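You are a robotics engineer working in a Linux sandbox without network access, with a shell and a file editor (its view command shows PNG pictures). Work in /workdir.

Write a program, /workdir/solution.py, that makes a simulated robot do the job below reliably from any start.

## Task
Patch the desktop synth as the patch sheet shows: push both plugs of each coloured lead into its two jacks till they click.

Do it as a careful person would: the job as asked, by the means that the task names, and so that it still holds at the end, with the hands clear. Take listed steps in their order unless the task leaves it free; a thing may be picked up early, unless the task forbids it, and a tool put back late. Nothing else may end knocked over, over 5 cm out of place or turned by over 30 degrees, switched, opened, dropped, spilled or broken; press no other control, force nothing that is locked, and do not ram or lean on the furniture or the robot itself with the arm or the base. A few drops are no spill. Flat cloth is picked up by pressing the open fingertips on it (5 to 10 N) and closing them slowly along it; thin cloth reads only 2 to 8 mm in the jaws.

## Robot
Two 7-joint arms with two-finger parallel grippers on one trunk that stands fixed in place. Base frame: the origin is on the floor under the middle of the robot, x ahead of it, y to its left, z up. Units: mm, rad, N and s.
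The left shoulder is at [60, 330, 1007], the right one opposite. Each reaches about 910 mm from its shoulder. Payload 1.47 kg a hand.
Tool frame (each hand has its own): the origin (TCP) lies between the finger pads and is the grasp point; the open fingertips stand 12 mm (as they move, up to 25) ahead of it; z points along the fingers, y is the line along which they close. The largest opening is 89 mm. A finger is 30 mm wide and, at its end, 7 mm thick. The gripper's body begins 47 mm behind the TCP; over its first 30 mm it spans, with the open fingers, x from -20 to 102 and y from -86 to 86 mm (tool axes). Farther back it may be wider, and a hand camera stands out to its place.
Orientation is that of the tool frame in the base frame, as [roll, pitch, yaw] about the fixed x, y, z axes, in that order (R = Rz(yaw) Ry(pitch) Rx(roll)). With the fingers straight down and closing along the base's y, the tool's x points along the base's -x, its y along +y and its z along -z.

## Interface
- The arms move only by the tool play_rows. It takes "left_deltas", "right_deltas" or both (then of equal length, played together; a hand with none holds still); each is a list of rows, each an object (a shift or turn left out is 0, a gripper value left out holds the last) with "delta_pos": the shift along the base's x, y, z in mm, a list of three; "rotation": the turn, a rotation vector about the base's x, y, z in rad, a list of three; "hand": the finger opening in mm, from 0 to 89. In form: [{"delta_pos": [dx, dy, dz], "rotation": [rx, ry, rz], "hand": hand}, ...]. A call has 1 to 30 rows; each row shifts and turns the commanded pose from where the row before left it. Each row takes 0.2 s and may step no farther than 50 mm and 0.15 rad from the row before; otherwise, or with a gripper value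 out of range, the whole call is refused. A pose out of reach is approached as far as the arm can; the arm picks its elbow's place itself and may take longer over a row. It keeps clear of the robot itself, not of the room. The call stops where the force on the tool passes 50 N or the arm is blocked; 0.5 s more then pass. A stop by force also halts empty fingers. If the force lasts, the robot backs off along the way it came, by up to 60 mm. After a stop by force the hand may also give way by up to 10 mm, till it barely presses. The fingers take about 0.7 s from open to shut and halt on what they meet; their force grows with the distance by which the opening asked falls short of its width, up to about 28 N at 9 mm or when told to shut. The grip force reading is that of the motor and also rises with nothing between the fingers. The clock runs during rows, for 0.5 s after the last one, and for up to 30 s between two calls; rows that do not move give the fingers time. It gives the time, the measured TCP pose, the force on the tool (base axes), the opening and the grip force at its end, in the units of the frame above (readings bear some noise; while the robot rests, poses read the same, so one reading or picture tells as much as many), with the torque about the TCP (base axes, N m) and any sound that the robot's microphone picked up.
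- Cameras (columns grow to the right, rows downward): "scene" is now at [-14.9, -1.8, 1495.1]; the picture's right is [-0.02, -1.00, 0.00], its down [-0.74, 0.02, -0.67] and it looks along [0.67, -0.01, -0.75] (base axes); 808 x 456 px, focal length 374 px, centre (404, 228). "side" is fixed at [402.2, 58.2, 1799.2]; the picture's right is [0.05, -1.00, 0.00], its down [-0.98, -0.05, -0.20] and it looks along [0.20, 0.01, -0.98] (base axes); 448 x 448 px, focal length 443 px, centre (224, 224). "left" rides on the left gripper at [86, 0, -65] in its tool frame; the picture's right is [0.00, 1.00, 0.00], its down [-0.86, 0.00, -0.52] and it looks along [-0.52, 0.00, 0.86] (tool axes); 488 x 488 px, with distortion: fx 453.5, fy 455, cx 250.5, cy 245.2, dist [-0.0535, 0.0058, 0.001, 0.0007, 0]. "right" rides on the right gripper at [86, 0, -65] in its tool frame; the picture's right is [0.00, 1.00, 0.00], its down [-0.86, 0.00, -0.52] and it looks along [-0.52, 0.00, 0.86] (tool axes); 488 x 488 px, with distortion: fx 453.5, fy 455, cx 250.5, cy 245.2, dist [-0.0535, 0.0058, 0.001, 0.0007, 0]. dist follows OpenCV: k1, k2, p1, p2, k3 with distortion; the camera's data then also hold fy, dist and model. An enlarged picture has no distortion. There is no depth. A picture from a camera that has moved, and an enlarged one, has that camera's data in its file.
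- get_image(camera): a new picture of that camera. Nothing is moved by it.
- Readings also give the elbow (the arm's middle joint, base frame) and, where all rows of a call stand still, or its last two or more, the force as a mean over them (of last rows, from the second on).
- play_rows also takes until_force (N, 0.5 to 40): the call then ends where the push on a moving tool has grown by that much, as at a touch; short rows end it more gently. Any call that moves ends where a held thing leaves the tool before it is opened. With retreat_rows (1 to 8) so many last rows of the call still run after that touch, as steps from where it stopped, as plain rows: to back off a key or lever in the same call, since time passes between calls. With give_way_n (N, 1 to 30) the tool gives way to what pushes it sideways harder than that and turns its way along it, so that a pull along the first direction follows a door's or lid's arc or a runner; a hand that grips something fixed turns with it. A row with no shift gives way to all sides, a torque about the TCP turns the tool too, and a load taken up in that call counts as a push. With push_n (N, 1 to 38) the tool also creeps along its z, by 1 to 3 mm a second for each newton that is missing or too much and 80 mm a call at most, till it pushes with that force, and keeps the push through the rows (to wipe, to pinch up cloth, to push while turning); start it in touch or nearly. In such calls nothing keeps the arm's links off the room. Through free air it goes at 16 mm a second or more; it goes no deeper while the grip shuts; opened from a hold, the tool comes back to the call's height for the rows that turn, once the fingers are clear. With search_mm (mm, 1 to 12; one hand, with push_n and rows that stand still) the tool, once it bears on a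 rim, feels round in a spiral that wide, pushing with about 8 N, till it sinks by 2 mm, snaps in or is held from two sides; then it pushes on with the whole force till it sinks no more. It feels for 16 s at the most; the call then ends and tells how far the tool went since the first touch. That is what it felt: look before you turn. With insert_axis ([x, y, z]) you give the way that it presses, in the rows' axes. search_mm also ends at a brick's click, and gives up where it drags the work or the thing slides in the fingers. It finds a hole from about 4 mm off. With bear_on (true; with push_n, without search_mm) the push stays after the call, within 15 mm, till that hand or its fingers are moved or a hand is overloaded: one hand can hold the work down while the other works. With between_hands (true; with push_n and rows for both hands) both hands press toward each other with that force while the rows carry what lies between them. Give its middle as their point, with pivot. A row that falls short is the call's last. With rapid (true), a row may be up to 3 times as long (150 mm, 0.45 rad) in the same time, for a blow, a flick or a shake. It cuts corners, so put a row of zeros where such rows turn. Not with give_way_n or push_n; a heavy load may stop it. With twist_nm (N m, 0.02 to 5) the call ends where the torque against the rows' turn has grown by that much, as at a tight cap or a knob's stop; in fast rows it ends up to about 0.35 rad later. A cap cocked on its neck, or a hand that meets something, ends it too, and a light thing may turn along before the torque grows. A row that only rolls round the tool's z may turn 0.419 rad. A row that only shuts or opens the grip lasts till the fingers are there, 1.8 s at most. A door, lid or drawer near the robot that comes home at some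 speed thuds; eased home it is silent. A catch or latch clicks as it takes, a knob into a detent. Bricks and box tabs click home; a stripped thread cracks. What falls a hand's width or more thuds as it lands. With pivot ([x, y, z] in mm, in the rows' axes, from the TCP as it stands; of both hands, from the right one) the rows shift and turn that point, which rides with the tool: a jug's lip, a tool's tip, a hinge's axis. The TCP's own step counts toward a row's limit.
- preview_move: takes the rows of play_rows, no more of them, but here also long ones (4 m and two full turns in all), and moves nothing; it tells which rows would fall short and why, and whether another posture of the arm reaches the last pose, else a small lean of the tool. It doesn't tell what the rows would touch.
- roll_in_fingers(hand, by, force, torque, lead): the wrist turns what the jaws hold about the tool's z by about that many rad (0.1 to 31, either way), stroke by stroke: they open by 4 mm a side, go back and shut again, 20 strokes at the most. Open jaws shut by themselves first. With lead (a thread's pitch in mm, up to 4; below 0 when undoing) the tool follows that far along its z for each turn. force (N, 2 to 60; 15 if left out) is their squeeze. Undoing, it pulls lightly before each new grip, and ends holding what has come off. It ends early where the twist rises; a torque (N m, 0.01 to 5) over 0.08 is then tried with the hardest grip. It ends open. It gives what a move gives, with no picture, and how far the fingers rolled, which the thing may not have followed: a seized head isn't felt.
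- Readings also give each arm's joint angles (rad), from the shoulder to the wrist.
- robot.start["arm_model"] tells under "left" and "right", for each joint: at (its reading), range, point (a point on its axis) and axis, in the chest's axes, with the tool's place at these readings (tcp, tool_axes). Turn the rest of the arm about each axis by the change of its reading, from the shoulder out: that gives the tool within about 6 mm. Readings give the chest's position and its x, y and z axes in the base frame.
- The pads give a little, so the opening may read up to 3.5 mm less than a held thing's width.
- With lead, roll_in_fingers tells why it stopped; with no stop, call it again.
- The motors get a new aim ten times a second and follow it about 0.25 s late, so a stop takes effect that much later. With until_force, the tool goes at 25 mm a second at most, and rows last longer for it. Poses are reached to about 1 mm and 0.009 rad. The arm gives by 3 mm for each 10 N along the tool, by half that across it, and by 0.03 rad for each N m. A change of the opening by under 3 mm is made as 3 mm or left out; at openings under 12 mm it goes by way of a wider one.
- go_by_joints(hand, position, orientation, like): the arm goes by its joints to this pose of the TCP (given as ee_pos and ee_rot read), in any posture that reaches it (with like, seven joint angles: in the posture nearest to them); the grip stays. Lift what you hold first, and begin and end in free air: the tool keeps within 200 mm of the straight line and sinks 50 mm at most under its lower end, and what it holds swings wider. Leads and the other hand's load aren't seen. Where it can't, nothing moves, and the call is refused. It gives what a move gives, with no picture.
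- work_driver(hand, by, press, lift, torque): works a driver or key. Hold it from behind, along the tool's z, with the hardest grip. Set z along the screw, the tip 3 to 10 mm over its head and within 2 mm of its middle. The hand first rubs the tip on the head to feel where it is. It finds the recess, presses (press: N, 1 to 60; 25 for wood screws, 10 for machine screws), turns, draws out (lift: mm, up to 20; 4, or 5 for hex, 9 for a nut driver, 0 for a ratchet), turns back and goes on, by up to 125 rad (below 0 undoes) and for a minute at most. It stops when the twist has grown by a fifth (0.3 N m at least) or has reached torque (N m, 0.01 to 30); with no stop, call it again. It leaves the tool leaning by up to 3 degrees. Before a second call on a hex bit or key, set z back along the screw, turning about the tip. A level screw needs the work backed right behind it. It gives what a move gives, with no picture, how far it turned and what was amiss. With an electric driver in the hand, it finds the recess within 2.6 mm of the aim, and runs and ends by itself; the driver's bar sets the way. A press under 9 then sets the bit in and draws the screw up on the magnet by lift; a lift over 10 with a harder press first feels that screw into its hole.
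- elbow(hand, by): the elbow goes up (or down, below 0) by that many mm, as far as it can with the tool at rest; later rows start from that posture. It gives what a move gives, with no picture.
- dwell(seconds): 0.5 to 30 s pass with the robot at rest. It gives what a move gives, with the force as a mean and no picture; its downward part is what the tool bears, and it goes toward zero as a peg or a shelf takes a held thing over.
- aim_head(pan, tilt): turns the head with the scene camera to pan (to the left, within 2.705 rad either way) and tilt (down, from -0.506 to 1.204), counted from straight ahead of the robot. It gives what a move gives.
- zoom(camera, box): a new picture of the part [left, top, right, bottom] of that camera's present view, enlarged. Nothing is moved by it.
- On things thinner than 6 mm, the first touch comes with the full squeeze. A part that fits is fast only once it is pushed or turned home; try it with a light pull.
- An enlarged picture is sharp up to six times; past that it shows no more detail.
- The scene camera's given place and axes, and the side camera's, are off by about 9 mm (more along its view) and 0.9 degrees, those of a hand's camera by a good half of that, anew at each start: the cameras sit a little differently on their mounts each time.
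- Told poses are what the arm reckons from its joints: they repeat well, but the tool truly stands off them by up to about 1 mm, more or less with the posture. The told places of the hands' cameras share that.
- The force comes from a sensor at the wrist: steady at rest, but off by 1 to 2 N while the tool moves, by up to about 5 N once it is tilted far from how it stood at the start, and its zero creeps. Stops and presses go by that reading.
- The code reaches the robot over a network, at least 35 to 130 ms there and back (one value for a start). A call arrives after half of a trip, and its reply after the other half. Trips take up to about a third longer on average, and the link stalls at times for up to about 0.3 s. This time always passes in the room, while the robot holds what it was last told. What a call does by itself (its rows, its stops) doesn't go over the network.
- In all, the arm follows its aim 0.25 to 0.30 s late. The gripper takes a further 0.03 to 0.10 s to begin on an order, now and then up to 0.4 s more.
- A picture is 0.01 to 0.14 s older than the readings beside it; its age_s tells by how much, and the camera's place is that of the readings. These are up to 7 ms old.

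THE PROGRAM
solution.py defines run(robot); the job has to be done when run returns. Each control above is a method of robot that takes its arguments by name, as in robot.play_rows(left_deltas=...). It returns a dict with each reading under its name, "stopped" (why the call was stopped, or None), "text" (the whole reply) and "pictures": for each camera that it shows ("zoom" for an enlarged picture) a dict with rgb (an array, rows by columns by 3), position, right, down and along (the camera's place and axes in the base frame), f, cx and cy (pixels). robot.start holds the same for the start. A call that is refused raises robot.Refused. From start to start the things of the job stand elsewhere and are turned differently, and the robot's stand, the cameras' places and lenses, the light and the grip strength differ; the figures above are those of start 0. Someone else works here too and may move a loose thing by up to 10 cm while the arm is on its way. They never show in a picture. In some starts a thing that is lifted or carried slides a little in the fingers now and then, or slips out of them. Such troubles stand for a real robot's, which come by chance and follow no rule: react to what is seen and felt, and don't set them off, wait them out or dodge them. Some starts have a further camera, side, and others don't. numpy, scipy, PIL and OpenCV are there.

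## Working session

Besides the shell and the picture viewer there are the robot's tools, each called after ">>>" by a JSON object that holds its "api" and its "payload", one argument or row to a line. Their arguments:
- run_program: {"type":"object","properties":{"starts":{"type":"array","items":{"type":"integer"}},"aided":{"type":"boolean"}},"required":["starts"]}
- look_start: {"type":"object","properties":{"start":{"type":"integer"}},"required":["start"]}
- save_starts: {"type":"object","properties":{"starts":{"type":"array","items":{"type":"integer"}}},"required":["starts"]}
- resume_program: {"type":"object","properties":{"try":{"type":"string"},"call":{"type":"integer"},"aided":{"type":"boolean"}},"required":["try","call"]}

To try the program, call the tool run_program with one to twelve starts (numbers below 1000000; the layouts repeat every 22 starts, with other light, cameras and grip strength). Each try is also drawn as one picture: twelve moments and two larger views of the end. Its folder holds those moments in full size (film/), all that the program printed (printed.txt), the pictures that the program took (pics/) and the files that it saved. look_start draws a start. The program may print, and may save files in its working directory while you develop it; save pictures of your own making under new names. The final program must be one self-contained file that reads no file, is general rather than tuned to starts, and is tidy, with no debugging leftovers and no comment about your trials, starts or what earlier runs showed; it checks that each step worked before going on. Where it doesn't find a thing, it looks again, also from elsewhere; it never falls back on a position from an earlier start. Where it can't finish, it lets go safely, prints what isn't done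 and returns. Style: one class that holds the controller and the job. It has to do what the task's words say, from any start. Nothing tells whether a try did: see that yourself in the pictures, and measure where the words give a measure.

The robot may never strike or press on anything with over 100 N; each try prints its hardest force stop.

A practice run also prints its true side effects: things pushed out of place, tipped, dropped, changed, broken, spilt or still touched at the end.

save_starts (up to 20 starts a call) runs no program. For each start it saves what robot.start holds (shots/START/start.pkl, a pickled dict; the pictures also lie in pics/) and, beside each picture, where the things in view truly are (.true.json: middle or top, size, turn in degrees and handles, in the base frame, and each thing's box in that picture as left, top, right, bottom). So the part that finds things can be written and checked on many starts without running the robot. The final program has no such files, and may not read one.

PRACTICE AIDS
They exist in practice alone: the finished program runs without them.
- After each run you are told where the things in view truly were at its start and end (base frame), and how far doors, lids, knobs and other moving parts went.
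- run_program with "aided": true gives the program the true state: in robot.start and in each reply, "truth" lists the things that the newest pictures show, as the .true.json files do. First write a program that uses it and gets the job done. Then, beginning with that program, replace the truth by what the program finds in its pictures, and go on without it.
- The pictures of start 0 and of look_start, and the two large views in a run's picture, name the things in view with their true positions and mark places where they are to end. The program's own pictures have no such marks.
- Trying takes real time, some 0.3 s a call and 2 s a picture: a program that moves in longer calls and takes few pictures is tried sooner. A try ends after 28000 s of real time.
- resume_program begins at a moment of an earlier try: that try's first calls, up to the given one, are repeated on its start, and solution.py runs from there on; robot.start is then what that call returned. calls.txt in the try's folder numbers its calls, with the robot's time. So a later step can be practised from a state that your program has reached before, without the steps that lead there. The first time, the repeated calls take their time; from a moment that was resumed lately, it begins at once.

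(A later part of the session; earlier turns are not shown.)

>>> {"api": "run_program", "payload": {
  "starts": [44,45,46,47,48,58,60,62,63,65,61,49]
}}

```text
start 44: the program crashed; ended at 86 s after 68 calls; force stops 0; side effects: none; picture: runs/028_start44/film.png
truly, at the start (base frame, mm): red patch lead middle [769.0, -237.0, 733.0]; red patch plug middle [682.0, -211.0, 737.0], turned -45.0 degrees; red patch plug middle [680.0, -255.0, 737.0], turned 68.0 degrees; orange patch lead middle [820.0, 361.0, 733.0]; orange patch plug middle [733.0, 390.0, 737.0], turned -66.0 degrees; orange patch plug middle [730.0, 346.0, 737.0], turned 21.0 degrees; yellow patch lead middle [567.0, -243.0, 733.0]; yellow patch plug middle [583.0, -153.0, 737.0], turned -12.0 degrees; yellow patch plug middle [539.0, -157.0, 737.0], turned -41.0 degrees; green patch lead middle [586.0, 274.0, 733.0]; green patch plug middle [537.0, 197.0, 737.0], turned -2.0 degrees; green patch plug middle [579.0, 184.0, 737.0], turned 146.0 degrees; blue patch lead middle [810.0, 272.0, 733.0]; blue patch plug middle [721.0, 286.0, 737.0], turned -68.0 degrees; blue patch plug middle [725.0, 242.0, 737.0], turned 78.0 degrees; purple patch lead middle [541.0, -117.0, 733.0]
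truly, at the end (base frame, mm): red patch lead middle [769.0, -237.0, 733.0]; red patch plug middle [682.0, -211.0, 737.0], turned -45.0 degrees; red patch plug middle [680.0, -255.0, 737.0], turned 68.0 degrees; orange patch lead middle [820.0, 361.0, 733.0]; orange patch plug middle [733.0, 390.0, 737.0], turned -66.0 degrees; orange patch plug middle [730.0, 346.0, 737.0], turned 21.0 degrees; yellow patch lead middle [567.0, -243.0, 733.0]; yellow patch plug middle [583.0, -153.0, 737.0], turned -12.0 degrees; yellow patch plug middle [539.0, -157.0, 737.0], turned -41.0 degrees; green patch lead middle [586.0, 274.0, 733.0]; green patch plug middle [537.0, 197.0, 737.0], turned -2.0 degrees; green patch plug middle [579.0, 184.0, 737.0], turned 146.0 degrees; blue patch lead middle [810.0, 272.0, 733.0]; blue patch plug middle [721.0, 286.0, 737.0], turned -68.0 degrees; blue patch plug middle [725.0, 242.0, 737.0], turned 78.0 degrees; purple patch lead middle [541.0, -117.0, 733.0]
Traceback (most recent call last):
  File "solution.py", line 1873, in run
    Patcher(robot).run()
    ~~~~~~~~~~~~~~~~~~^^
  File "solution.py", line 1838, in run
    inspected = self.work()
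  File "solution.py", line 1826, in work
    self.patch_lead(colour)
    ~~~~~~~~~~~~~~~^^^^^^^^
  File "solution.py", line 1780, in patch_lead
    self.mark(colour, jack)  #dbg
    ~~~~~~~~~^^^^^^^^^^^^^^
  File "solution.py", line 1858, in mark
    pickle.dump((CALLS[0], what, keep), f)  #dbg
    ~~~~~~~~~~~^^^^^^^^^^^^^^^^^^^^^^^^^^^
_pickle.PicklingError: Can't pickle <class '<run_path>.Setback'>: import of module '<run_path>' failed

start 45: the program crashed; ended at 85 s after 67 calls; force stops 0; side effects: none; picture: runs/028_start45/film.png
truly, at the start (base frame, mm): red patch lead middle [765.0, -235.0, 733.0]; red patch plug middle [676.0, -216.0, 737.0], turned -41.0 degrees; red patch plug middle [678.0, -260.0, 737.0], turned 73.0 degrees; orange patch lead middle [663.0, 352.0, 733.0]; orange patch plug middle [575.0, 374.0, 737.0], turned -62.0 degrees; orange patch plug middle [575.0, 331.0, 737.0], turned 26.0 degrees; yellow patch lead middle [553.0, -292.0, 733.0]; yellow patch plug middle [572.0, -203.0, 737.0], turned -149.0 degrees; yellow patch plug middle [528.0, -205.0, 737.0], turned -63.0 degrees; green patch lead middle [574.0, 255.0, 733.0]; green patch plug middle [526.0, 179.0, 737.0], turned -3.0 degrees; green patch plug middle [567.0, 165.0, 737.0], turned 146.0 degrees; blue patch lead middle [751.0, 322.0, 733.0]; blue patch plug middle [665.0, 293.0, 737.0], turned -41.0 degrees; blue patch plug middle [688.0, 256.0, 737.0], turned 105.0 degrees; purple patch lead middle [577.0, -10.0, 733.0]
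truly, at the end (base frame, mm): red patch lead middle [765.0, -235.0, 733.0]; red patch plug middle [676.0, -216.0, 737.0], turned -41.0 degrees; red patch plug middle [678.0, -260.0, 737.0], turned 73.0 degrees; orange patch lead middle [663.0, 352.0, 733.0]; orange patch plug middle [575.0, 374.0, 737.0], turned -62.0 degrees; orange patch plug middle [575.0, 331.0, 737.0], turned 26.0 degrees; yellow patch lead middle [553.0, -292.0, 733.0]; yellow patch plug middle [572.0, -203.0, 737.0], turned -149.0 degrees; yellow patch plug middle [528.0, -205.0, 737.0], turned -63.0 degrees; green patch lead middle [574.0, 255.0, 733.0]; green patch plug middle [526.0, 179.0, 737.0], turned -3.0 degrees; green patch plug middle [567.0, 165.0, 737.0], turned 146.0 degrees; blue patch lead middle [751.0, 322.0, 733.0]; blue patch plug middle [665.0, 293.0, 737.0], turned -41.0 degrees; blue patch plug middle [688.0, 256.0, 737.0], turned 105.0 degrees; purple patch lead middle [577.0, -10.0, 733.0]
Traceback (most recent call last):
  File "solution.py", line 1873, in run
    Patcher(robot).run()
    ~~~~~~~~~~~~~~~~~~^^
  File "solution.py", line 1838, in run
    inspected = self.work()
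  File "solution.py", line 1826, in work
    self.patch_lead(colour)
    ~~~~~~~~~~~~~~~^^^^^^^^
  File "solution.py", line 1780, in patch_lead
    self.mark(colour, jack)  #dbg
    ~~~~~~~~~^^^^^^^^^^^^^^
  File "solution.py", line 1858, in mark
    pickle.dump((CALLS[0], what, keep), f)  #dbg
    ~~~~~~~~~~~^^^^^^^^^^^^^^^^^^^^^^^^^^^
_pickle.PicklingError: Can't pickle <class '<run_path>.Setback'>: import of module '<run_path>' failed

start 46: the program crashed; ended at 90 s after 70 calls; force stops 0; side effects: none; picture: runs/028_start46/film.png
truly, at the start (base frame, mm): red patch lead middle [767.0, -250.0, 733.0]; red patch plug middle [686.0, -209.0, 737.0], turned -55.0 degrees; red patch plug middle [677.0, -252.0, 737.0], turned 58.0 degrees; orange patch lead middle [674.0, 370.0, 733.0]; orange patch plug middle [586.0, 394.0, 737.0], turned -63.0 degrees; orange patch plug middle [585.0, 350.0, 737.0], turned 24.0 degrees; yellow patch lead middle [542.0, -207.0, 733.0]; yellow patch plug middle [577.0, -123.0, 737.0], turned -157.0 degrees; yellow patch plug middle [534.0, -117.0, 737.0], turned -124.0 degrees; green patch lead middle [558.0, 274.0, 733.0]; green patch plug middle [523.0, 190.0, 737.0], turned 8.0 degrees; green patch plug middle [567.0, 184.0, 737.0], turned 156.0 degrees; blue patch lead middle [710.0, 263.0, 733.0]; blue patch plug middle [626.0, 295.0, 737.0], turned -80.0 degrees; blue patch plug middle [621.0, 252.0, 737.0], turned 66.0 degrees; purple patch lead middle [551.0, -44.0, 733.0]
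truly, at the end (base frame, mm): red patch lead middle [767.0, -250.0, 733.0]; red patch plug middle [686.0, -209.0, 737.0], turned -55.0 degrees; red patch plug middle [677.0, -252.0, 737.0], turned 58.0 degrees; orange patch lead middle [674.0, 370.0, 733.0]; orange patch plug middle [586.0, 394.0, 737.0], turned -63.0 degrees; orange patch plug middle [585.0, 350.0, 737.0], turned 24.0 degrees; yellow patch lead middle [542.0, -207.0, 733.0]; yellow patch plug middle [577.0, -123.0, 737.0], turned -157.0 degrees; yellow patch plug middle [534.0, -117.0, 737.0], turned -124.0 degrees; green patch lead middle [558.0, 274.0, 733.0]; green patch plug middle [523.0, 190.0, 737.0], turned 8.0 degrees; green patch plug middle [567.0, 184.0, 737.0], turned 156.0 degrees; blue patch lead middle [710.0, 263.0, 733.0]; blue patch plug middle [626.0, 295.0, 737.0], turned -80.0 degrees; blue patch plug middle [621.0, 252.0, 737.0], turned 66.0 degrees; purple patch lead middle [551.0, -44.0, 733.0]
Traceback (most recent call last):
  File "solution.py", line 1873, in run
    Patcher(robot).run()
    ~~~~~~~~~~~~~~~~~~^^
  File "solution.py", line 1838, in run
    inspected = self.work()
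  File "solution.py", line 1826, in work
    self.patch_lead(colour)
    ~~~~~~~~~~~~~~~^^^^^^^^
  File "solution.py", line 1780, in patch_lead
    self.mark(colour, jack)  #dbg
    ~~~~~~~~~^^^^^^^^^^^^^^
  File "solution.py", line 1858, in mark
    pickle.dump((CALLS[0], what, keep), f)  #dbg
    ~~~~~~~~~~~^^^^^^^^^^^^^^^^^^^^^^^^^^^
_pickle.PicklingError: Can't pickle <class '<run_path>.Setback'>: import of module '<run_path>' failed

start 47: the program crashed; ended at 91 s after 68 calls; force stops 0; side effects: none; picture: runs/028_start47/film.png
truly, at the start (base frame, mm): red patch lead middle [716.0, -234.0, 733.0]; red patch plug middle [628.0, -213.0, 737.0], turned -69.0 degrees; red patch plug middle [628.0, -256.0, 737.0], turned -63.0 degrees; orange patch lead middle [750.0, 321.0, 735.0]; orange patch plug middle [679.0, 377.0, 737.0], turned 64.0 degrees; orange patch plug middle [661.0, 337.0, 737.0], turned 83.0 degrees; yellow patch lead middle [577.0, -244.0, 733.0]; yellow patch plug middle [593.0, -153.0, 737.0], turned -162.0 degrees; yellow patch plug middle [550.0, -161.0, 737.0], turned -113.0 degrees; green patch lead middle [517.0, 302.0, 733.0]; green patch plug middle [536.0, 213.0, 737.0], turned 42.0 degrees; green patch plug middle [575.0, 233.0, 737.0], turned -169.0 degrees; blue patch lead middle [738.0, 272.0, 736.0]; blue patch plug middle [650.0, 293.0, 737.0], turned 90.0 degrees; blue patch plug middle [650.0, 249.0, 737.0], turned 91.0 degrees; purple patch lead middle [539.0, -11.0, 733.0]
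truly, at the end (base frame, mm): red patch lead middle [716.0, -234.0, 733.0]; red patch plug middle [628.0, -213.0, 737.0], turned -69.0 degrees; red patch plug middle [628.0, -256.0, 737.0], turned -63.0 degrees; orange patch lead middle [750.0, 321.0, 735.0]; orange patch plug middle [679.0, 377.0, 737.0], turned 64.0 degrees; orange patch plug middle [661.0, 337.0, 737.0], turned 83.0 degrees; yellow patch lead middle [577.0, -244.0, 733.0]; yellow patch plug middle [593.0, -153.0, 737.0], turned -162.0 degrees; yellow patch plug middle [550.0, -161.0, 737.0], turned -113.0 degrees; green patch lead middle [517.0, 302.0, 733.0]; green patch plug middle [536.0, 213.0, 737.0], turned 42.0 degrees; green patch plug middle [575.0, 233.0, 737.0], turned -169.0 degrees; blue patch lead middle [738.0, 272.0, 736.0]; blue patch plug middle [650.0, 293.0, 737.0], turned 90.0 degrees; blue patch plug middle [650.0, 249.0, 737.0], turned 91.0 degrees; purple patch lead middle [539.0, -11.0, 733.0]
Traceback (most recent call last):
  File "solution.py", line 1873, in run
    Patcher(robot).run()
    ~~~~~~~~~~~~~~~~~~^^
  File "solution.py", line 1838, in run
    inspected = self.work()
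  File "solution.py", line 1826, in work
    self.patch_lead(colour)
    ~~~~~~~~~~~~~~~^^^^^^^^
  File "solution.py", line 1780, in patch_lead
    self.mark(colour, jack)  #dbg
    ~~~~~~~~~^^^^^^^^^^^^^^
  File "solution.py", line 1858, in mark
    pickle.dump((CALLS[0], what, keep), f)  #dbg
    ~~~~~~~~~~~^^^^^^^^^^^^^^^^^^^^^^^^^^^
_pickle.PicklingError: Can't pickle <class '<run_path>.Setback'>: import of module '<run_path>' failed

start 48: the program crashed; ended at 87 s after 68 calls; force stops 0; side effects: none; picture: runs/028_start48/film.png
truly, at the start (base frame, mm): red patch lead middle [730.0, -240.0, 733.0]; red patch plug middle [646.0, -204.0, 737.0], turned -52.0 degrees; red patch plug middle [639.0, -248.0, 737.0], turned 61.0 degrees; orange patch lead middle [699.0, 384.0, 733.0]; orange patch plug middle [608.0, 381.0, 737.0], turned -45.0 degrees; orange patch plug middle [620.0, 339.0, 737.0], turned 41.0 degrees; yellow patch lead middle [498.0, -245.0, 733.0]; yellow patch plug middle [565.0, -184.0, 737.0], turned 149.0 degrees; yellow patch plug middle [529.0, -159.0, 737.0], turned 148.0 degrees; green patch lead middle [573.0, 247.0, 733.0]; green patch plug middle [530.0, 167.0, 737.0], turned 2.0 degrees; green patch plug middle [573.0, 156.0, 737.0], turned 150.0 degrees; blue patch lead middle [795.0, 313.0, 733.0]; blue patch plug middle [707.0, 296.0, 737.0], turned -48.0 degrees; blue patch plug middle [725.0, 256.0, 737.0], turned 98.0 degrees; purple patch lead middle [525.0, -76.0, 733.0]
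truly, at the end (base frame, mm): red patch lead middle [730.0, -240.0, 733.0]; red patch plug middle [646.0, -204.0, 737.0], turned -52.0 degrees; red patch plug middle [639.0, -248.0, 737.0], turned 61.0 degrees; orange patch lead middle [699.0, 384.0, 733.0]; orange patch plug middle [608.0, 381.0, 737.0], turned -45.0 degrees; orange patch plug middle [620.0, 339.0, 737.0], turned 41.0 degrees; yellow patch lead middle [498.0, -245.0, 733.0]; yellow patch plug middle [565.0, -184.0, 737.0], turned 149.0 degrees; yellow patch plug middle [529.0, -159.0, 737.0], turned 148.0 degrees; green patch lead middle [573.0, 247.0, 733.0]; green patch plug middle [530.0, 167.0, 737.0], turned 2.0 degrees; green patch plug middle [573.0, 156.0, 737.0], turned 150.0 degrees; blue patch lead middle [795.0, 313.0, 733.0]; blue patch plug middle [707.0, 296.0, 737.0], turned -48.0 degrees; blue patch plug middle [725.0, 256.0, 737.0], turned 98.0 degrees; purple patch lead middle [525.0, -76.0, 733.0]
Traceback (most recent call last):
  File "solution.py", line 1873, in run
    Patcher(robot).run()
    ~~~~~~~~~~~~~~~~~~^^
  File "solution.py", line 1838, in run
    inspected = self.work()
  File "solution.py", line 1826, in work
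    self.patch_lead(colour)
    ~~~~~~~~~~~~~~~^^^^^^^^
  File "solution.py", line 1780, in patch_lead
    self.mark(colour, jack)  #dbg
    ~~~~~~~~~^^^^^^^^^^^^^^
  File "solution.py", line 1858, in mark
    pickle.dump((CALLS[0], what, keep), f)  #dbg
    ~~~~~~~~~~~^^^^^^^^^^^^^^^^^^^^^^^^^^^
_pickle.PicklingError: Can't pickle <class '<run_path>.Setback'>: import of module '<run_path>' failed

start 58: the program crashed; ended at 85 s after 66 calls; force stops 0; side effects: none; picture: runs/028_start58/film.png
truly, at the start (base frame, mm): red patch lead middle [738.0, -230.0, 733.0]; red patch plug middle [650.0, -208.0, 737.0], turned -51.0 degrees; red patch plug middle [650.0, -252.0, 737.0], turned 73.0 degrees; orange patch lead middle [799.0, 336.0, 733.0]; orange patch plug middle [733.0, 395.0, 737.0], turned 31.0 degrees; orange patch plug middle [704.0, 351.0, 737.0], turned 53.0 degrees; yellow patch lead middle [511.0, -205.0, 733.0]; yellow patch plug middle [569.0, -134.0, 737.0], turned -177.0 degrees; yellow patch plug middle [529.0, -116.0, 737.0], turned -90.0 degrees; green patch lead middle [537.0, 267.0, 733.0]; green patch plug middle [520.0, 178.0, 737.0], turned 19.0 degrees; green patch plug middle [564.0, 181.0, 737.0], turned 168.0 degrees; blue patch lead middle [815.0, 296.0, 739.0]; blue patch plug middle [734.0, 264.0, 737.0], turned -68.0 degrees; blue patch plug middle [758.0, 236.0, 738.0], turned -57.0 degrees; purple patch lead middle [574.0, -44.0, 733.0]
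truly, at the end (base frame, mm): red patch lead middle [738.0, -230.0, 733.0]; red patch plug middle [650.0, -208.0, 737.0], turned -51.0 degrees; red patch plug middle [650.0, -252.0, 737.0], turned 73.0 degrees; orange patch lead middle [799.0, 336.0, 733.0]; orange patch plug middle [733.0, 395.0, 737.0], turned 31.0 degrees; orange patch plug middle [704.0, 351.0, 737.0], turned 53.0 degrees; yellow patch lead middle [511.0, -205.0, 733.0]; yellow patch plug middle [569.0, -134.0, 737.0], turned -177.0 degrees; yellow patch plug middle [529.0, -116.0, 737.0], turned -90.0 degrees; green patch lead middle [537.0, 267.0, 733.0]; green patch plug middle [520.0, 178.0, 737.0], turned 19.0 degrees; green patch plug middle [564.0, 181.0, 737.0], turned 168.0 degrees; blue patch lead middle [815.0, 296.0, 739.0]; blue patch plug middle [734.0, 264.0, 737.0], turned -68.0 degrees; blue patch plug middle [758.0, 236.0, 738.0], turned -57.0 degrees; purple patch lead middle [574.0, -44.0, 733.0]
Traceback (most recent call last):
  File "solution.py", line 1873, in run
    Patcher(robot).run()
    ~~~~~~~~~~~~~~~~~~^^
  File "solution.py", line 1838, in run
    inspected = self.work()
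  File "solution.py", line 1826, in work
    self.patch_lead(colour)
    ~~~~~~~~~~~~~~~^^^^^^^^
  File "solution.py", line 1780, in patch_lead
    self.mark(colour, jack)  #dbg
    ~~~~~~~~~^^^^^^^^^^^^^^
  File "solution.py", line 1858, in mark
    pickle.dump((CALLS[0], what, keep), f)  #dbg
    ~~~~~~~~~~~^^^^^^^^^^^^^^^^^^^^^^^^^^^
_pickle.PicklingError: Can't pickle <class '<run_path>.Setback'>: import of module '<run_path>' failed

start 60: the program crashed; ended at 90 s after 67 calls; force stops 0; side effects: none; picture: runs/028_start60/film.png
truly, at the start (base frame, mm): red patch lead middle [747.0, -284.0, 733.0]; red patch plug middle [659.0, -262.0, 737.0], turned -43.0 degrees; red patch plug middle [659.0, -305.0, 737.0], turned 70.0 degrees; orange patch lead middle [743.0, 348.0, 733.0]; orange patch plug middle [654.0, 328.0, 737.0], turned -17.0 degrees; orange patch plug middle [674.0, 289.0, 737.0], turned 55.0 degrees; yellow patch lead middle [536.0, -315.0, 733.0]; yellow patch plug middle [580.0, -235.0, 737.0], turned -166.0 degrees; yellow patch plug middle [537.0, -224.0, 737.0], turned -79.0 degrees; green patch lead middle [539.0, 251.0, 733.0]; green patch plug middle [528.0, 161.0, 737.0], turned 23.0 degrees; green patch plug middle [571.0, 166.0, 737.0], turned 171.0 degrees; blue patch lead middle [749.0, 220.0, 733.0]; blue patch plug middle [660.0, 235.0, 737.0], turned -69.0 degrees; blue patch plug middle [663.0, 191.0, 737.0], turned 77.0 degrees; purple patch lead middle [526.0, -16.0, 733.0]
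truly, at the end (base frame, mm): red patch lead middle [747.0, -284.0, 733.0]; red patch plug middle [659.0, -262.0, 737.0], turned -43.0 degrees; red patch plug middle [659.0, -305.0, 737.0], turned 70.0 degrees; orange patch lead middle [743.0, 348.0, 733.0]; orange patch plug middle [654.0, 328.0, 737.0], turned -17.0 degrees; orange patch plug middle [674.0, 289.0, 737.0], turned 55.0 degrees; yellow patch lead middle [536.0, -315.0, 733.0]; yellow patch plug middle [580.0, -235.0, 737.0], turned -166.0 degrees; yellow patch plug middle [537.0, -224.0, 737.0], turned -79.0 degrees; green patch lead middle [539.0, 251.0, 733.0]; green patch plug middle [528.0, 161.0, 737.0], turned 23.0 degrees; green patch plug middle [571.0, 166.0, 737.0], turned 171.0 degrees; blue patch lead middle [749.0, 220.0, 733.0]; blue patch plug middle [660.0, 235.0, 737.0], turned -69.0 degrees; blue patch plug middle [663.0, 191.0, 737.0], turned 77.0 degrees; purple patch lead middle [526.0, -16.0, 733.0]
Traceback (most recent call last):
  File "solution.py", line 1873, in run
    Patcher(robot).run()
    ~~~~~~~~~~~~~~~~~~^^
  File "solution.py", line 1838, in run
    inspected = self.work()
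  File "solution.py", line 1826, in work
    self.patch_lead(colour)
    ~~~~~~~~~~~~~~~^^^^^^^^
  File "solution.py", line 1780, in patch_lead
    self.mark(colour, jack)  #dbg
    ~~~~~~~~~^^^^^^^^^^^^^^
  File "solution.py", line 1858, in mark
    pickle.dump((CALLS[0], what, keep), f)  #dbg
    ~~~~~~~~~~~^^^^^^^^^^^^^^^^^^^^^^^^^^^
_pickle.PicklingError: Can't pickle <class '<run_path>.Setback'>: import of module '<run_path>' failed

start 62: the program crashed; ended at 91 s after 68 calls; force stops 0; side effects: none; picture: runs/028_start62/film.png
truly, at the start (base frame, mm): red patch lead middle [836.0, -207.0, 733.0]; red patch plug middle [748.0, -225.0, 737.0], turned 95.0 degrees; red patch plug middle [767.0, -265.0, 737.0], turned 50.0 degrees; orange patch lead middle [827.0, 391.0, 733.0]; orange patch plug middle [742.0, 361.0, 737.0], turned -17.0 degrees; orange patch plug middle [766.0, 324.0, 737.0], turned 76.0 degrees; yellow patch lead middle [576.0, -201.0, 733.0]; yellow patch plug middle [593.0, -112.0, 737.0], turned -139.0 degrees; yellow patch plug middle [549.0, -115.0, 737.0], turned -28.0 degrees; green patch lead middle [539.0, 251.0, 733.0]; green patch plug middle [523.0, 162.0, 737.0], turned 20.0 degrees; green patch plug middle [567.0, 165.0, 737.0], turned 168.0 degrees; blue patch lead middle [708.0, 292.0, 733.0]; blue patch plug middle [618.0, 300.0, 737.0], turned -59.0 degrees; blue patch plug middle [625.0, 256.0, 737.0], turned 77.0 degrees; purple patch lead middle [566.0, -77.0, 733.0]
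truly, at the end (base frame, mm): red patch lead middle [836.0, -207.0, 733.0]; red patch plug middle [748.0, -225.0, 737.0], turned 95.0 degrees; red patch plug middle [767.0, -265.0, 737.0], turned 50.0 degrees; orange patch lead middle [827.0, 391.0, 733.0]; orange patch plug middle [742.0, 361.0, 737.0], turned -17.0 degrees; orange patch plug middle [766.0, 324.0, 737.0], turned 76.0 degrees; yellow patch lead middle [576.0, -201.0, 733.0]; yellow patch plug middle [593.0, -112.0, 737.0], turned -139.0 degrees; yellow patch plug middle [549.0, -115.0, 737.0], turned -28.0 degrees; green patch lead middle [539.0, 251.0, 733.0]; green patch plug middle [523.0, 162.0, 737.0], turned 20.0 degrees; green patch plug middle [567.0, 165.0, 737.0], turned 168.0 degrees; blue patch lead middle [708.0, 292.0, 733.0]; blue patch plug middle [618.0, 300.0, 737.0], turned -59.0 degrees; blue patch plug middle [625.0, 256.0, 737.0], turned 77.0 degrees; purple patch lead middle [566.0, -77.0, 733.0]
Traceback (most recent call last):
  File "solution.py", line 1873, in run
    Patcher(robot).run()
    ~~~~~~~~~~~~~~~~~~^^
  File "solution.py", line 1838, in run
    inspected = self.work()
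  File "solution.py", line 1826, in work
    self.patch_lead(colour)
    ~~~~~~~~~~~~~~~^^^^^^^^
  File "solution.py", line 1780, in patch_lead
    self.mark(colour, jack)  #dbg
    ~~~~~~~~~^^^^^^^^^^^^^^
  File "solution.py", line 1858, in mark
    pickle.dump((CALLS[0], what, keep), f)  #dbg
    ~~~~~~~~~~~^^^^^^^^^^^^^^^^^^^^^^^^^^^
_pickle.PicklingError: Can't pickle <class '<run_path>.Setback'>: import of module '<run_path>' failed

start 63: the program crashed; ended at 87 s after 69 calls; force stops 0; side effects: none; picture: runs/028_start63/film.png
truly, at the start (base frame, mm): red patch lead middle [744.0, -359.0, 733.0]; red patch plug middle [668.0, -309.0, 737.0], turned -63.0 degrees; red patch plug middle [653.0, -350.0, 737.0], turned 51.0 degrees; orange patch lead middle [846.0, 225.0, 733.0]; orange patch plug middle [764.0, 263.0, 737.0], turned -59.0 degrees; orange patch plug middle [756.0, 219.0, 737.0], turned 43.0 degrees; yellow patch lead middle [567.0, -393.0, 733.0]; yellow patch plug middle [588.0, -304.0, 737.0], turned -150.0 degrees; yellow patch plug middle [544.0, -305.0, 737.0], turned -64.0 degrees; green patch lead middle [588.0, 167.0, 733.0]; green patch plug middle [537.0, 92.0, 737.0], turned 2.0 degrees; green patch plug middle [578.0, 77.0, 737.0], turned 116.0 degrees; blue patch lead middle [712.0, 212.0, 733.0]; blue patch plug middle [623.0, 235.0, 737.0], turned -71.0 degrees; blue patch plug middle [633.0, 192.0, 737.0], turned 85.0 degrees; purple patch lead middle [598.0, -127.0, 733.0]
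truly, at the end (base frame, mm): red patch lead middle [744.0, -359.0, 733.0]; red patch plug middle [668.0, -309.0, 737.0], turned -63.0 degrees; red patch plug middle [653.0, -350.0, 737.0], turned 51.0 degrees; orange patch lead middle [846.0, 225.0, 733.0]; orange patch plug middle [764.0, 263.0, 737.0], turned -59.0 degrees; orange patch plug middle [756.0, 219.0, 737.0], turned 43.0 degrees; yellow patch lead middle [567.0, -393.0, 733.0]; yellow patch plug middle [588.0, -304.0, 737.0], turned -150.0 degrees; yellow patch plug middle [544.0, -305.0, 737.0], turned -64.0 degrees; green patch lead middle [588.0, 167.0, 733.0]; green patch plug middle [537.0, 92.0, 737.0], turned 2.0 degrees; green patch plug middle [578.0, 77.0, 737.0], turned 116.0 degrees; blue patch lead middle [712.0, 212.0, 733.0]; blue patch plug middle [623.0, 235.0, 737.0], turned -71.0 degrees; blue patch plug middle [633.0, 192.0, 737.0], turned 85.0 degrees; purple patch lead middle [598.0, -127.0, 733.0]
Traceback (most recent call last):
  File "solution.py", line 1873, in run
    Patcher(robot).run()
    ~~~~~~~~~~~~~~~~~~^^
  File "solution.py", line 1838, in run
    inspected = self.work()
  File "solution.py", line 1826, in work
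    self.patch_lead(colour)
    ~~~~~~~~~~~~~~~^^^^^^^^
  File "solution.py", line 1780, in patch_lead
    self.mark(colour, jack)  #dbg
    ~~~~~~~~~^^^^^^^^^^^^^^
  File "solution.py", line 1858, in mark
    pickle.dump((CALLS[0], what, keep), f)  #dbg
    ~~~~~~~~~~~^^^^^^^^^^^^^^^^^^^^^^^^^^^
_pickle.PicklingError: Can't pickle <class '<run_path>.Setback'>: import of module '<run_path>' failed

start 65: the program crashed; ended at 87 s after 68 calls; force stops 0; side effects: none; picture: runs/028_start65/film.png
truly, at the start (base frame, mm): red patch lead middle [814.0, -301.0, 734.0]; red patch plug middle [724.0, -310.0, 737.0], turned -42.0 degrees; red patch plug middle [739.0, -351.0, 737.0], turned 118.0 degrees; orange patch lead middle [694.0, 283.0, 733.0]; orange patch plug middle [603.0, 278.0, 737.0], turned -45.0 degrees; orange patch plug middle [616.0, 236.0, 737.0], turned 42.0 degrees; yellow patch lead middle [605.0, -294.0, 733.0]; yellow patch plug middle [578.0, -207.0, 737.0], turned -104.0 degrees; yellow patch plug middle [540.0, -230.0, 737.0], turned -73.0 degrees; green patch lead middle [604.0, 168.0, 733.0]; green patch plug middle [541.0, 104.0, 737.0], turned -15.0 degrees; green patch plug middle [578.0, 81.0, 737.0], turned 134.0 degrees; blue patch lead middle [832.0, 156.0, 733.0]; blue patch plug middle [753.0, 201.0, 737.0], turned -89.0 degrees; blue patch plug middle [741.0, 158.0, 737.0], turned 57.0 degrees; purple patch lead middle [578.0, -142.0, 733.0]
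truly, at the end (base frame, mm): red patch lead middle [814.0, -301.0, 734.0]; red patch plug middle [724.0, -310.0, 737.0], turned -42.0 degrees; red patch plug middle [739.0, -351.0, 737.0], turned 118.0 degrees; orange patch lead middle [694.0, 283.0, 733.0]; orange patch plug middle [603.0, 278.0, 737.0], turned -45.0 degrees; orange patch plug middle [616.0, 236.0, 737.0], turned 42.0 degrees; yellow patch lead middle [605.0, -294.0, 733.0]; yellow patch plug middle [578.0, -207.0, 737.0], turned -104.0 degrees; yellow patch plug middle [540.0, -230.0, 737.0], turned -73.0 degrees; green patch lead middle [604.0, 168.0, 733.0]; green patch plug middle [541.0, 104.0, 737.0], turned -15.0 degrees; green patch plug middle [578.0, 81.0, 737.0], turned 134.0 degrees; blue patch lead middle [832.0, 156.0, 733.0]; blue patch plug middle [753.0, 201.0, 737.0], turned -89.0 degrees; blue patch plug middle [741.0, 158.0, 737.0], turned 57.0 degrees; purple patch lead middle [578.0, -142.0, 733.0]
Traceback (most recent call last):
  File "solution.py", line 1873, in run
    Patcher(robot).run()
    ~~~~~~~~~~~~~~~~~~^^
  File "solution.py", line 1838, in run
    inspected = self.work()
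  File "solution.py", line 1826, in work
    self.patch_lead(colour)
    ~~~~~~~~~~~~~~~^^^^^^^^
  File "solution.py", line 1780, in patch_lead
    self.mark(colour, jack)  #dbg
    ~~~~~~~~~^^^^^^^^^^^^^^
  File "solution.py", line 1858, in mark
    pickle.dump((CALLS[0], what, keep), f)  #dbg
    ~~~~~~~~~~~^^^^^^^^^^^^^^^^^^^^^^^^^^^
_pickle.PicklingError: Can't pickle <class '<run_path>.Setback'>: import of module '<run_path>' failed

start 61: the program crashed; ended at 88 s after 68 calls; force stops 0; side effects: none; picture: runs/028_start61/film.png
truly, at the start (base frame, mm): red patch lead middle [735.0, -327.0, 733.0]; red patch plug middle [647.0, -305.0, 737.0], turned -43.0 degrees; red patch plug middle [647.0, -349.0, 737.0], turned 71.0 degrees; orange patch lead middle [707.0, 267.0, 733.0]; orange patch plug middle [620.0, 293.0, 737.0], turned -64.0 degrees; orange patch plug middle [618.0, 249.0, 737.0], turned 24.0 degrees; yellow patch lead middle [534.0, -318.0, 733.0]; yellow patch plug middle [554.0, -229.0, 737.0], turned -151.0 degrees; yellow patch plug middle [510.0, -230.0, 737.0], turned -64.0 degrees; green patch lead middle [550.0, 213.0, 733.0]; green patch plug middle [515.0, 130.0, 737.0], turned 7.0 degrees; green patch plug middle [558.0, 123.0, 737.0], turned 156.0 degrees; blue patch lead middle [758.0, 130.0, 733.0]; blue patch plug middle [686.0, 185.0, 737.0], turned -95.0 degrees; blue patch plug middle [668.0, 144.0, 737.0], turned 33.0 degrees; purple patch lead middle [542.0, -104.0, 733.0]
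truly, at the end (base frame, mm): red patch lead middle [735.0, -327.0, 733.0]; red patch plug middle [647.0, -305.0, 737.0], turned -43.0 degrees; red patch plug middle [647.0, -349.0, 737.0], turned 71.0 degrees; orange patch lead middle [707.0, 267.0, 733.0]; orange patch plug middle [620.0, 293.0, 737.0], turned -64.0 degrees; orange patch plug middle [618.0, 249.0, 737.0], turned 24.0 degrees; yellow patch lead middle [534.0, -318.0, 733.0]; yellow patch plug middle [554.0, -229.0, 737.0], turned -151.0 degrees; yellow patch plug middle [510.0, -230.0, 737.0], turned -64.0 degrees; green patch lead middle [550.0, 213.0, 733.0]; green patch plug middle [515.0, 130.0, 737.0], turned 7.0 degrees; green patch plug middle [558.0, 123.0, 737.0], turned 156.0 degrees; blue patch lead middle [758.0, 130.0, 733.0]; blue patch plug middle [686.0, 185.0, 737.0], turned -95.0 degrees; blue patch plug middle [668.0, 144.0, 737.0], turned 33.0 degrees; purple patch lead middle [542.0, -104.0, 733.0]
Traceback (most recent call last):
  File "solution.py", line 1873, in run
    Patcher(robot).run()
    ~~~~~~~~~~~~~~~~~~^^
  File "solution.py", line 1838, in run
    inspected = self.work()
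  File "solution.py", line 1826, in work
    self.patch_lead(colour)
    ~~~~~~~~~~~~~~~^^^^^^^^
  File "solution.py", line 1780, in patch_lead
    self.mark(colour, jack)  #dbg
    ~~~~~~~~~^^^^^^^^^^^^^^
  File "solution.py", line 1858, in mark
    pickle.dump((CALLS[0], what, keep), f)  #dbg
    ~~~~~~~~~~~^^^^^^^^^^^^^^^^^^^^^^^^^^^
_pickle.PicklingError: Can't pickle <class '<run_path>.Setback'>: import of module '<run_path>' failed

start 49: the program crashed; ended at 94 s after 68 calls; force stops 0; side effects: none; picture: runs/028_start49/film.png
truly, at the start (base frame, mm): red patch lead middle [769.0, -238.0, 733.0]; red patch plug middle [683.0, -208.0, 737.0], turned -48.0 degrees; red patch plug middle [679.0, -251.0, 737.0], turned 65.0 degrees; orange patch lead middle [646.0, 381.0, 733.0]; orange patch plug middle [557.0, 395.0, 737.0], turned -57.0 degrees; orange patch plug middle [560.0, 352.0, 737.0], turned 30.0 degrees; yellow patch lead middle [537.0, -229.0, 733.0]; yellow patch plug middle [556.0, -140.0, 737.0], turned -150.0 degrees; yellow patch plug middle [512.0, -141.0, 737.0], turned -63.0 degrees; green patch lead middle [524.0, 247.0, 733.0]; green patch plug middle [524.0, 156.0, 737.0], turned 30.0 degrees; green patch plug middle [567.0, 167.0, 737.0], turned 179.0 degrees; blue patch lead middle [712.0, 273.0, 733.0]; blue patch plug middle [629.0, 311.0, 737.0], turned -83.0 degrees; blue patch plug middle [622.0, 267.0, 737.0], turned 63.0 degrees; purple patch lead middle [573.0, -39.0, 733.0]
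truly, at the end (base frame, mm): red patch lead middle [769.0, -238.0, 733.0]; red patch plug middle [683.0, -208.0, 737.0], turned -48.0 degrees; red patch plug middle [679.0, -251.0, 737.0], turned 65.0 degrees; orange patch lead middle [646.0, 381.0, 733.0]; orange patch plug middle [557.0, 395.0, 737.0], turned -57.0 degrees; orange patch plug middle [560.0, 352.0, 737.0], turned 30.0 degrees; yellow patch lead middle [537.0, -229.0, 733.0]; yellow patch plug middle [556.0, -140.0, 737.0], turned -150.0 degrees; yellow patch plug middle [512.0, -141.0, 737.0], turned -63.0 degrees; green patch lead middle [524.0, 247.0, 733.0]; green patch plug middle [524.0, 156.0, 737.0], turned 30.0 degrees; green patch plug middle [567.0, 167.0, 737.0], turned 179.0 degrees; blue patch lead middle [712.0, 273.0, 733.0]; blue patch plug middle [629.0, 311.0, 737.0], turned -83.0 degrees; blue patch plug middle [622.0, 267.0, 737.0], turned 63.0 degrees; purple patch lead middle [573.0, -39.0, 733.0]
Traceback (most recent call last):
  File "solution.py", line 1873, in run
    Patcher(robot).run()
    ~~~~~~~~~~~~~~~~~~^^
  File "solution.py", line 1838, in run
    inspected = self.work()
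  File "solution.py", line 1826, in work
    self.patch_lead(colour)
    ~~~~~~~~~~~~~~~^^^^^^^^
  File "solution.py", line 1780, in patch_lead
    self.mark(colour, jack)  #dbg
    ~~~~~~~~~^^^^^^^^^^^^^^
  File "solution.py", line 1858, in mark
    pickle.dump((CALLS[0], what, keep), f)  #dbg
    ~~~~~~~~~~~^^^^^^^^^^^^^^^^^^^^^^^^^^^
_pickle.PicklingError: Can't pickle <class '<run_path>.Setback'>: import of module '<run_path>' failed
```

```bash
cd /workdir && grep -n "mishaps\|keep = " src/*.py && cat build.sh && cat src/y_dbg.py | head -60
```

```text
src/a_head.py:117:        self.mishaps = (Setback, robot.Refused, ValueError)
src/g_job.py:115:            except self.mishaps as setback:
src/g_job.py:153:                except self.mishaps as setback:
src/g_job.py:194:            except self.mishaps as setback:
src/g_job.py:205:        except self.mishaps as setback:
src/g_job.py:219:        keep = {k: v for k, v in self.__dict__.items() if k not in ("robot", "state", "hull", "orders")}  #dbg
#!/bin/bash
# dev build keeps the #dbg lines; "final" strips them
cd /workdir
if [ "$1" = final ]; then cat src/*.py | grep -v '#dbg$' > solution.py; else cat src/*.py > solution.py; fi
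python3 -m py_compile solution.py
    def log(self, *items):  #dbg
        np.set_printoptions(precision=2, suppress=True, linewidth=200)  #dbg
        with open("log.txt", "a") as f:  #dbg
            print("%7.1f #%d" % (self.state["time_s"], CALLS[0]), *[round(float(i), 2) if isinstance(i, (float, np.floating)) else i for i in items], file=f)  #dbg
  #dbg
    def trace(self, hand, goal, rows, options):  #dbg
        notes = [l[:170] for l in self.state["text"].splitlines() if not l.startswith(("time_s", "left_", "right_", "chest", "head pan", "stopped in row", "stops so far", "left joints", "right joints"))]  #dbg
        odd = notes or (self.state["stopped"] and "until_force" not in options)  #dbg
        self.log("  NOTE" if odd else "   .", hand[0], rows, options, "off", self.reading(hand)[0] - goal, "F", self.state[hand + "_wrist_force"], "q", self.joints(hand), (self.state["stopped"] or "")[:90], notes)  #dbg
  #dbg
```

```bash
cd /workdir && cat src/g_job.py
```

```text
    # ---- the job ----

    def places(self, colour):
        """Where to look for a loose plug of this colour, the likeliest place first."""
        known = self.loose.get(colour, [])
        places = [np.mean([middle_of(plug) for plug in known], 0)] if known else []
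        if self.anchor(colour) is not None:
            u = JACKS[self.anchor(colour)][0]
            spots = [(u, -85, -30), (u, 30, 10), (u - 110, -70, -30), (u + 110, -70, -30), (u - 110, 50, 0), (u + 110, 50, 0)]
        else:
            height = RADIUS - SYNTH_HEIGHT
            spots = [(u, -125, height) for u in (0, -150, 150, -300, 300)]
            spots += [(u, v, height) for u in (-300, 300) for v in (20, 130)] + [(-90, 30, 10), (90, 30, 10)]
        return places + [self.place(spot) for spot in spots]

    def hand_for(self, colour, jack, place):
        """The arm that suits a plug near this place and its jack best."""
        def cost(hand):
            plan = self.plan_insertion(hand, self.loose.get(colour, []), jack)
            far = [np.linalg.norm((point - self.shoulder(hand))[:2]) for point in (place, self.place(JACKS[jack]))]
            return max(far[0], far[1] - 130) + (-200 if plan else 0) - 40 * (hand == self.hand)
        return min(HANDS, key=cost)

    def search(self, colour, jack):
        """The loose plugs of this colour and the views that show them; none if they are nowhere to be seen."""
        places, checked = self.places(colour), set()
        for number, place in enumerate(places):
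            self.use(self.hand_for(colour, jack, place))
            if self.hand not in checked:
                self.follow_synth()
                checked.add(self.hand)
            plugs, views = self.observe(colour, place)
            if plugs:
                self.loose[colour] = plugs
                return plugs, views
            if number == 0 and self.anchor(colour) is None:
                self.use(None)
                self.survey([colour])
                places[1:1] = [plug.shoulder for plug in self.loose[colour]]
        self.loose[colour] = []
        return [], []

    def choose(self, colour, jack, plugs, views):
        """Picks the arm and the grasp: (plug, grasp, views, whether the grasp suits the jack)."""
        for swaps in range(3):
            other = HANDS[1 - HANDS.index(self.hand)]
            plan = direct = self.plan_insertion(self.hand, plugs, jack, views)
            swap = not direct and swaps == 0 and self.plan_insertion(other, plugs, jack, views)
            if not direct and not swap:
                plan = self.plan_shift(self.hand, colour, plugs, views)
            if plan:
                _, plug, grasp = plan
                self.log("plan", self.hand, "direct" if direct else "shift", plan[0], self.local(plug.shoulder), grasp.side, grasp.held and grasp.held.shoulder, grasp.held and np.degrees(np.arccos(grasp.held.axis[2])), grasp.opening, self.twists(plugs, grasp, jack))  #dbg
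                return plug, grasp, views, direct is not None
            if swaps == 2 or not (swap or self.plan_shift(other, colour, plugs, views)):
                break
            self.use(other)
            self.follow_synth()
            plugs, views = self.observe(colour, middle_of(plugs[0]))
        raise Setback("the plug lies where the fingers cannot take it")

    def connect(self, colour, jack, plugs, views):
        """One go at getting one of these plugs into the jack, or to where the next go can."""
        for plug, socket in itertools.product(plugs, self.patch[colour]):
            u, v, w = self.local(plug.shoulder) - JACKS[socket]
            if np.hypot(u, v) < 4 and w < PIN - 4 and plug.axis[2] < -0.95:
                self.seated.add(socket)
                self.proud.add(socket)
                return
        plug, grasp, views, direct = self.choose(colour, jack, plugs, views)
        if grasp.held is None:
            return self.drag(colour, plug, grasp)
        self.take(colour, plug, grasp, views)
        self.loose[colour] = []
        insertion = self.insertion(self.hand, self.held, jack) if direct else None
        if insertion is None:
            return self.lay(colour, grasp.side, jack)
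        if self.anchor(colour) is None:
            self.bring_lead(colour, jack, grasp.side, insertion[1])
        else:
            self.bring_end(jack, grasp.side, insertion[1])
        self.insert(jack, insertion[1])

    def low_views(self, target):
        """Pictures of a place on the panel from low down, which show how high its plugs stand."""
        views = []
        for ahead, aside in ((42, 0), (35, 25), (35, -25)):
            views += filter(None, [self.look(target + UP * 15, 200, ahead, aside, others=views)])
        if not views:
            raise Setback("the arm cannot look at the plugs")
        return views

    def mend(self, colour, jack):
        """Pushes home a plug that stands proud, or plugs it in anew if a push has failed before."""
        self.use(self.nearer_hand(self.place(JACKS[jack])))
        self.follow_synth()
        score, plug = self.fit_standing(self.low_views(self.place(JACKS[jack])), colour, jack)
        self.log("mend", score, self.local(plug.shoulder) - JACKS[jack], jack in self.stuck)  #dbg
        if score < 0.45:
            self.unseat(colour, jack)
            raise Setback("the plug is not seen in its jack")
        if jack in self.stuck:
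            self.reseat(colour, plug, jack)
        else:
            self.finish(plug, jack)

    def recover(self, colour, jack):
        """Frees the hand after a setback: a plug that it still holds is put down."""
        if self.held is None:
            return
        for _ in range(2):
            try:
                if self.holds():
                    return self.lay(colour, UP, jack)
            except self.mishaps as setback:
                print(f"The {colour} plug is not put down: {setback}.")
        self.shift(-UP * max(1, self.room(*self.aim()) - 2), step=5, until_force=3)
        self.leave()

    def prepare(self):
        """Finds the synth, reads the sheet and finds the leads; the colours in the order to take them."""
        if self.synth is None:
            for hand in HANDS:
                self.hand = hand
                self.swing(self.parking())
            self.hand = None
        self.use(None)
        self.synth = self.find_synth()
        self.find_patch()
        for hand in HANDS:
            self.use(hand)
        self.use(None)
        return self.survey(list(COLOURS))

    def done(self, jack):
        return jack in self.seated and jack not in self.proud

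    def patch_lead(self, colour):
        for jack in self.patch[colour]:
            self.target, self.laid, setbacks = jack, [], 0
            for _ in range(8):
                if self.done(jack) or setbacks == 4 or (jack >= 8 and self.anchor(colour) is None):
                    break
                self.mark(colour, jack)  #dbg
                try:
                    if jack in self.proud:
                        self.mend(colour, jack)
                        continue
                    plugs, views = self.search(colour, jack)
                    if not plugs:
                        break
                    self.connect(colour, jack, plugs, views)
                except self.mishaps as setback:
                    print(f"Setback with the {colour} lead: {setback}.")
                    self.log("SETBACK", colour, jack, setback)  #dbg
                    self.head_picture(self.place([(u, v, 0) for u in (-300, 300) for v in (-200, 200)]))  #dbg
                    setbacks += 1
                    self.recover(colour, jack)

    def inspect(self):
        """Checks that each seated plug is still there and stands no higher than its neighbours."""
        for side in (-1, 1):
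            self.use(self.nearer_hand(self.place([side * 84, 25, 0])))
            empty = self.follow_synth()
            views, heights = self.low_views(self.place([side * 84, 25, 0])), {}
            for colour, jacks in self.patch.items():
                for jack in jacks:
                    if self.done(jack) and JACKS[jack][0] * side > 0:
                        score, plug = self.fit_standing(views, colour, jack)
                        self.log("inspect", colour, jack, score, self.local(plug.shoulder) - JACKS[jack], jack in empty)  #dbg
                        if score > 0.45:
                            heights[jack] = plug.shoulder[2] - self.synth[2]
                        elif jack in empty:
                            self.unseat(colour, jack)
            usual = np.clip(np.median(list(heights.values()) or [0]), -1.5, 0.5)
            self.proud.update(jack for jack, height in heights.items() if height > usual + 1.4)
            self.log("PROUD", self.proud, usual)  #dbg

    def missing(self):
        return [(colour, jack) for colour, jacks in self.patch.items() for jack in jacks if not self.done(jack)]

    def work(self):
        """Patches all leads, in further rounds for those that are found wanting; True if the last round was inspected."""
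        order, inspected, fruitless = [], False, 0
        for _ in range(6):
            clicks = self.clicks
            try:
                order, inspected = order or self.prepare(), False
                for colour in order:
                    self.patch_lead(colour)
                self.mark("inspection", 0)  #dbg
                self.inspect()
                inspected = True
            except self.mishaps as setback:
                print(f"Setback: {setback}.")
            fruitless += self.clicks == clicks
            if fruitless == 3 or (inspected and not self.missing()):
                break
        return inspected

    def run(self):
        inspected = self.work()
        try:
            self.use(None)
        except self.mishaps as setback:
            print(f"The arm is not parked: {setback}.")
        self.head_picture(self.place([(u, v, 0) for u in (-300, 300) for v in (-200, 200)]))  #dbg
        missing = [f"{colour} ({'front' if jack < 8 else 'back'} row)" for colour, jack in self.missing()]
        if not self.patch:
            print("Nothing is patched.")
        elif missing:
            print("Not plugged in: " + ", ".join(missing) + ".")
        else:
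            print("All leads are patched." if inspected else "All plugs have clicked, but they could not be inspected.")

    def mark(self, *what):  #dbg
        import pickle  #dbg
        self.log("==== ", *what)  #dbg
        keep = {k: v for k, v in self.__dict__.items() if k not in ("robot", "state", "hull", "orders")}  #dbg
        keep["loose"] = {c: [tuple(p) for p in ps] for c, ps in self.loose.items()}  #dbg
        with open("marks.pkl", "ab") as f:  #dbg
            pickle.dump((CALLS[0], what, keep), f)  #dbg
  #dbg
```

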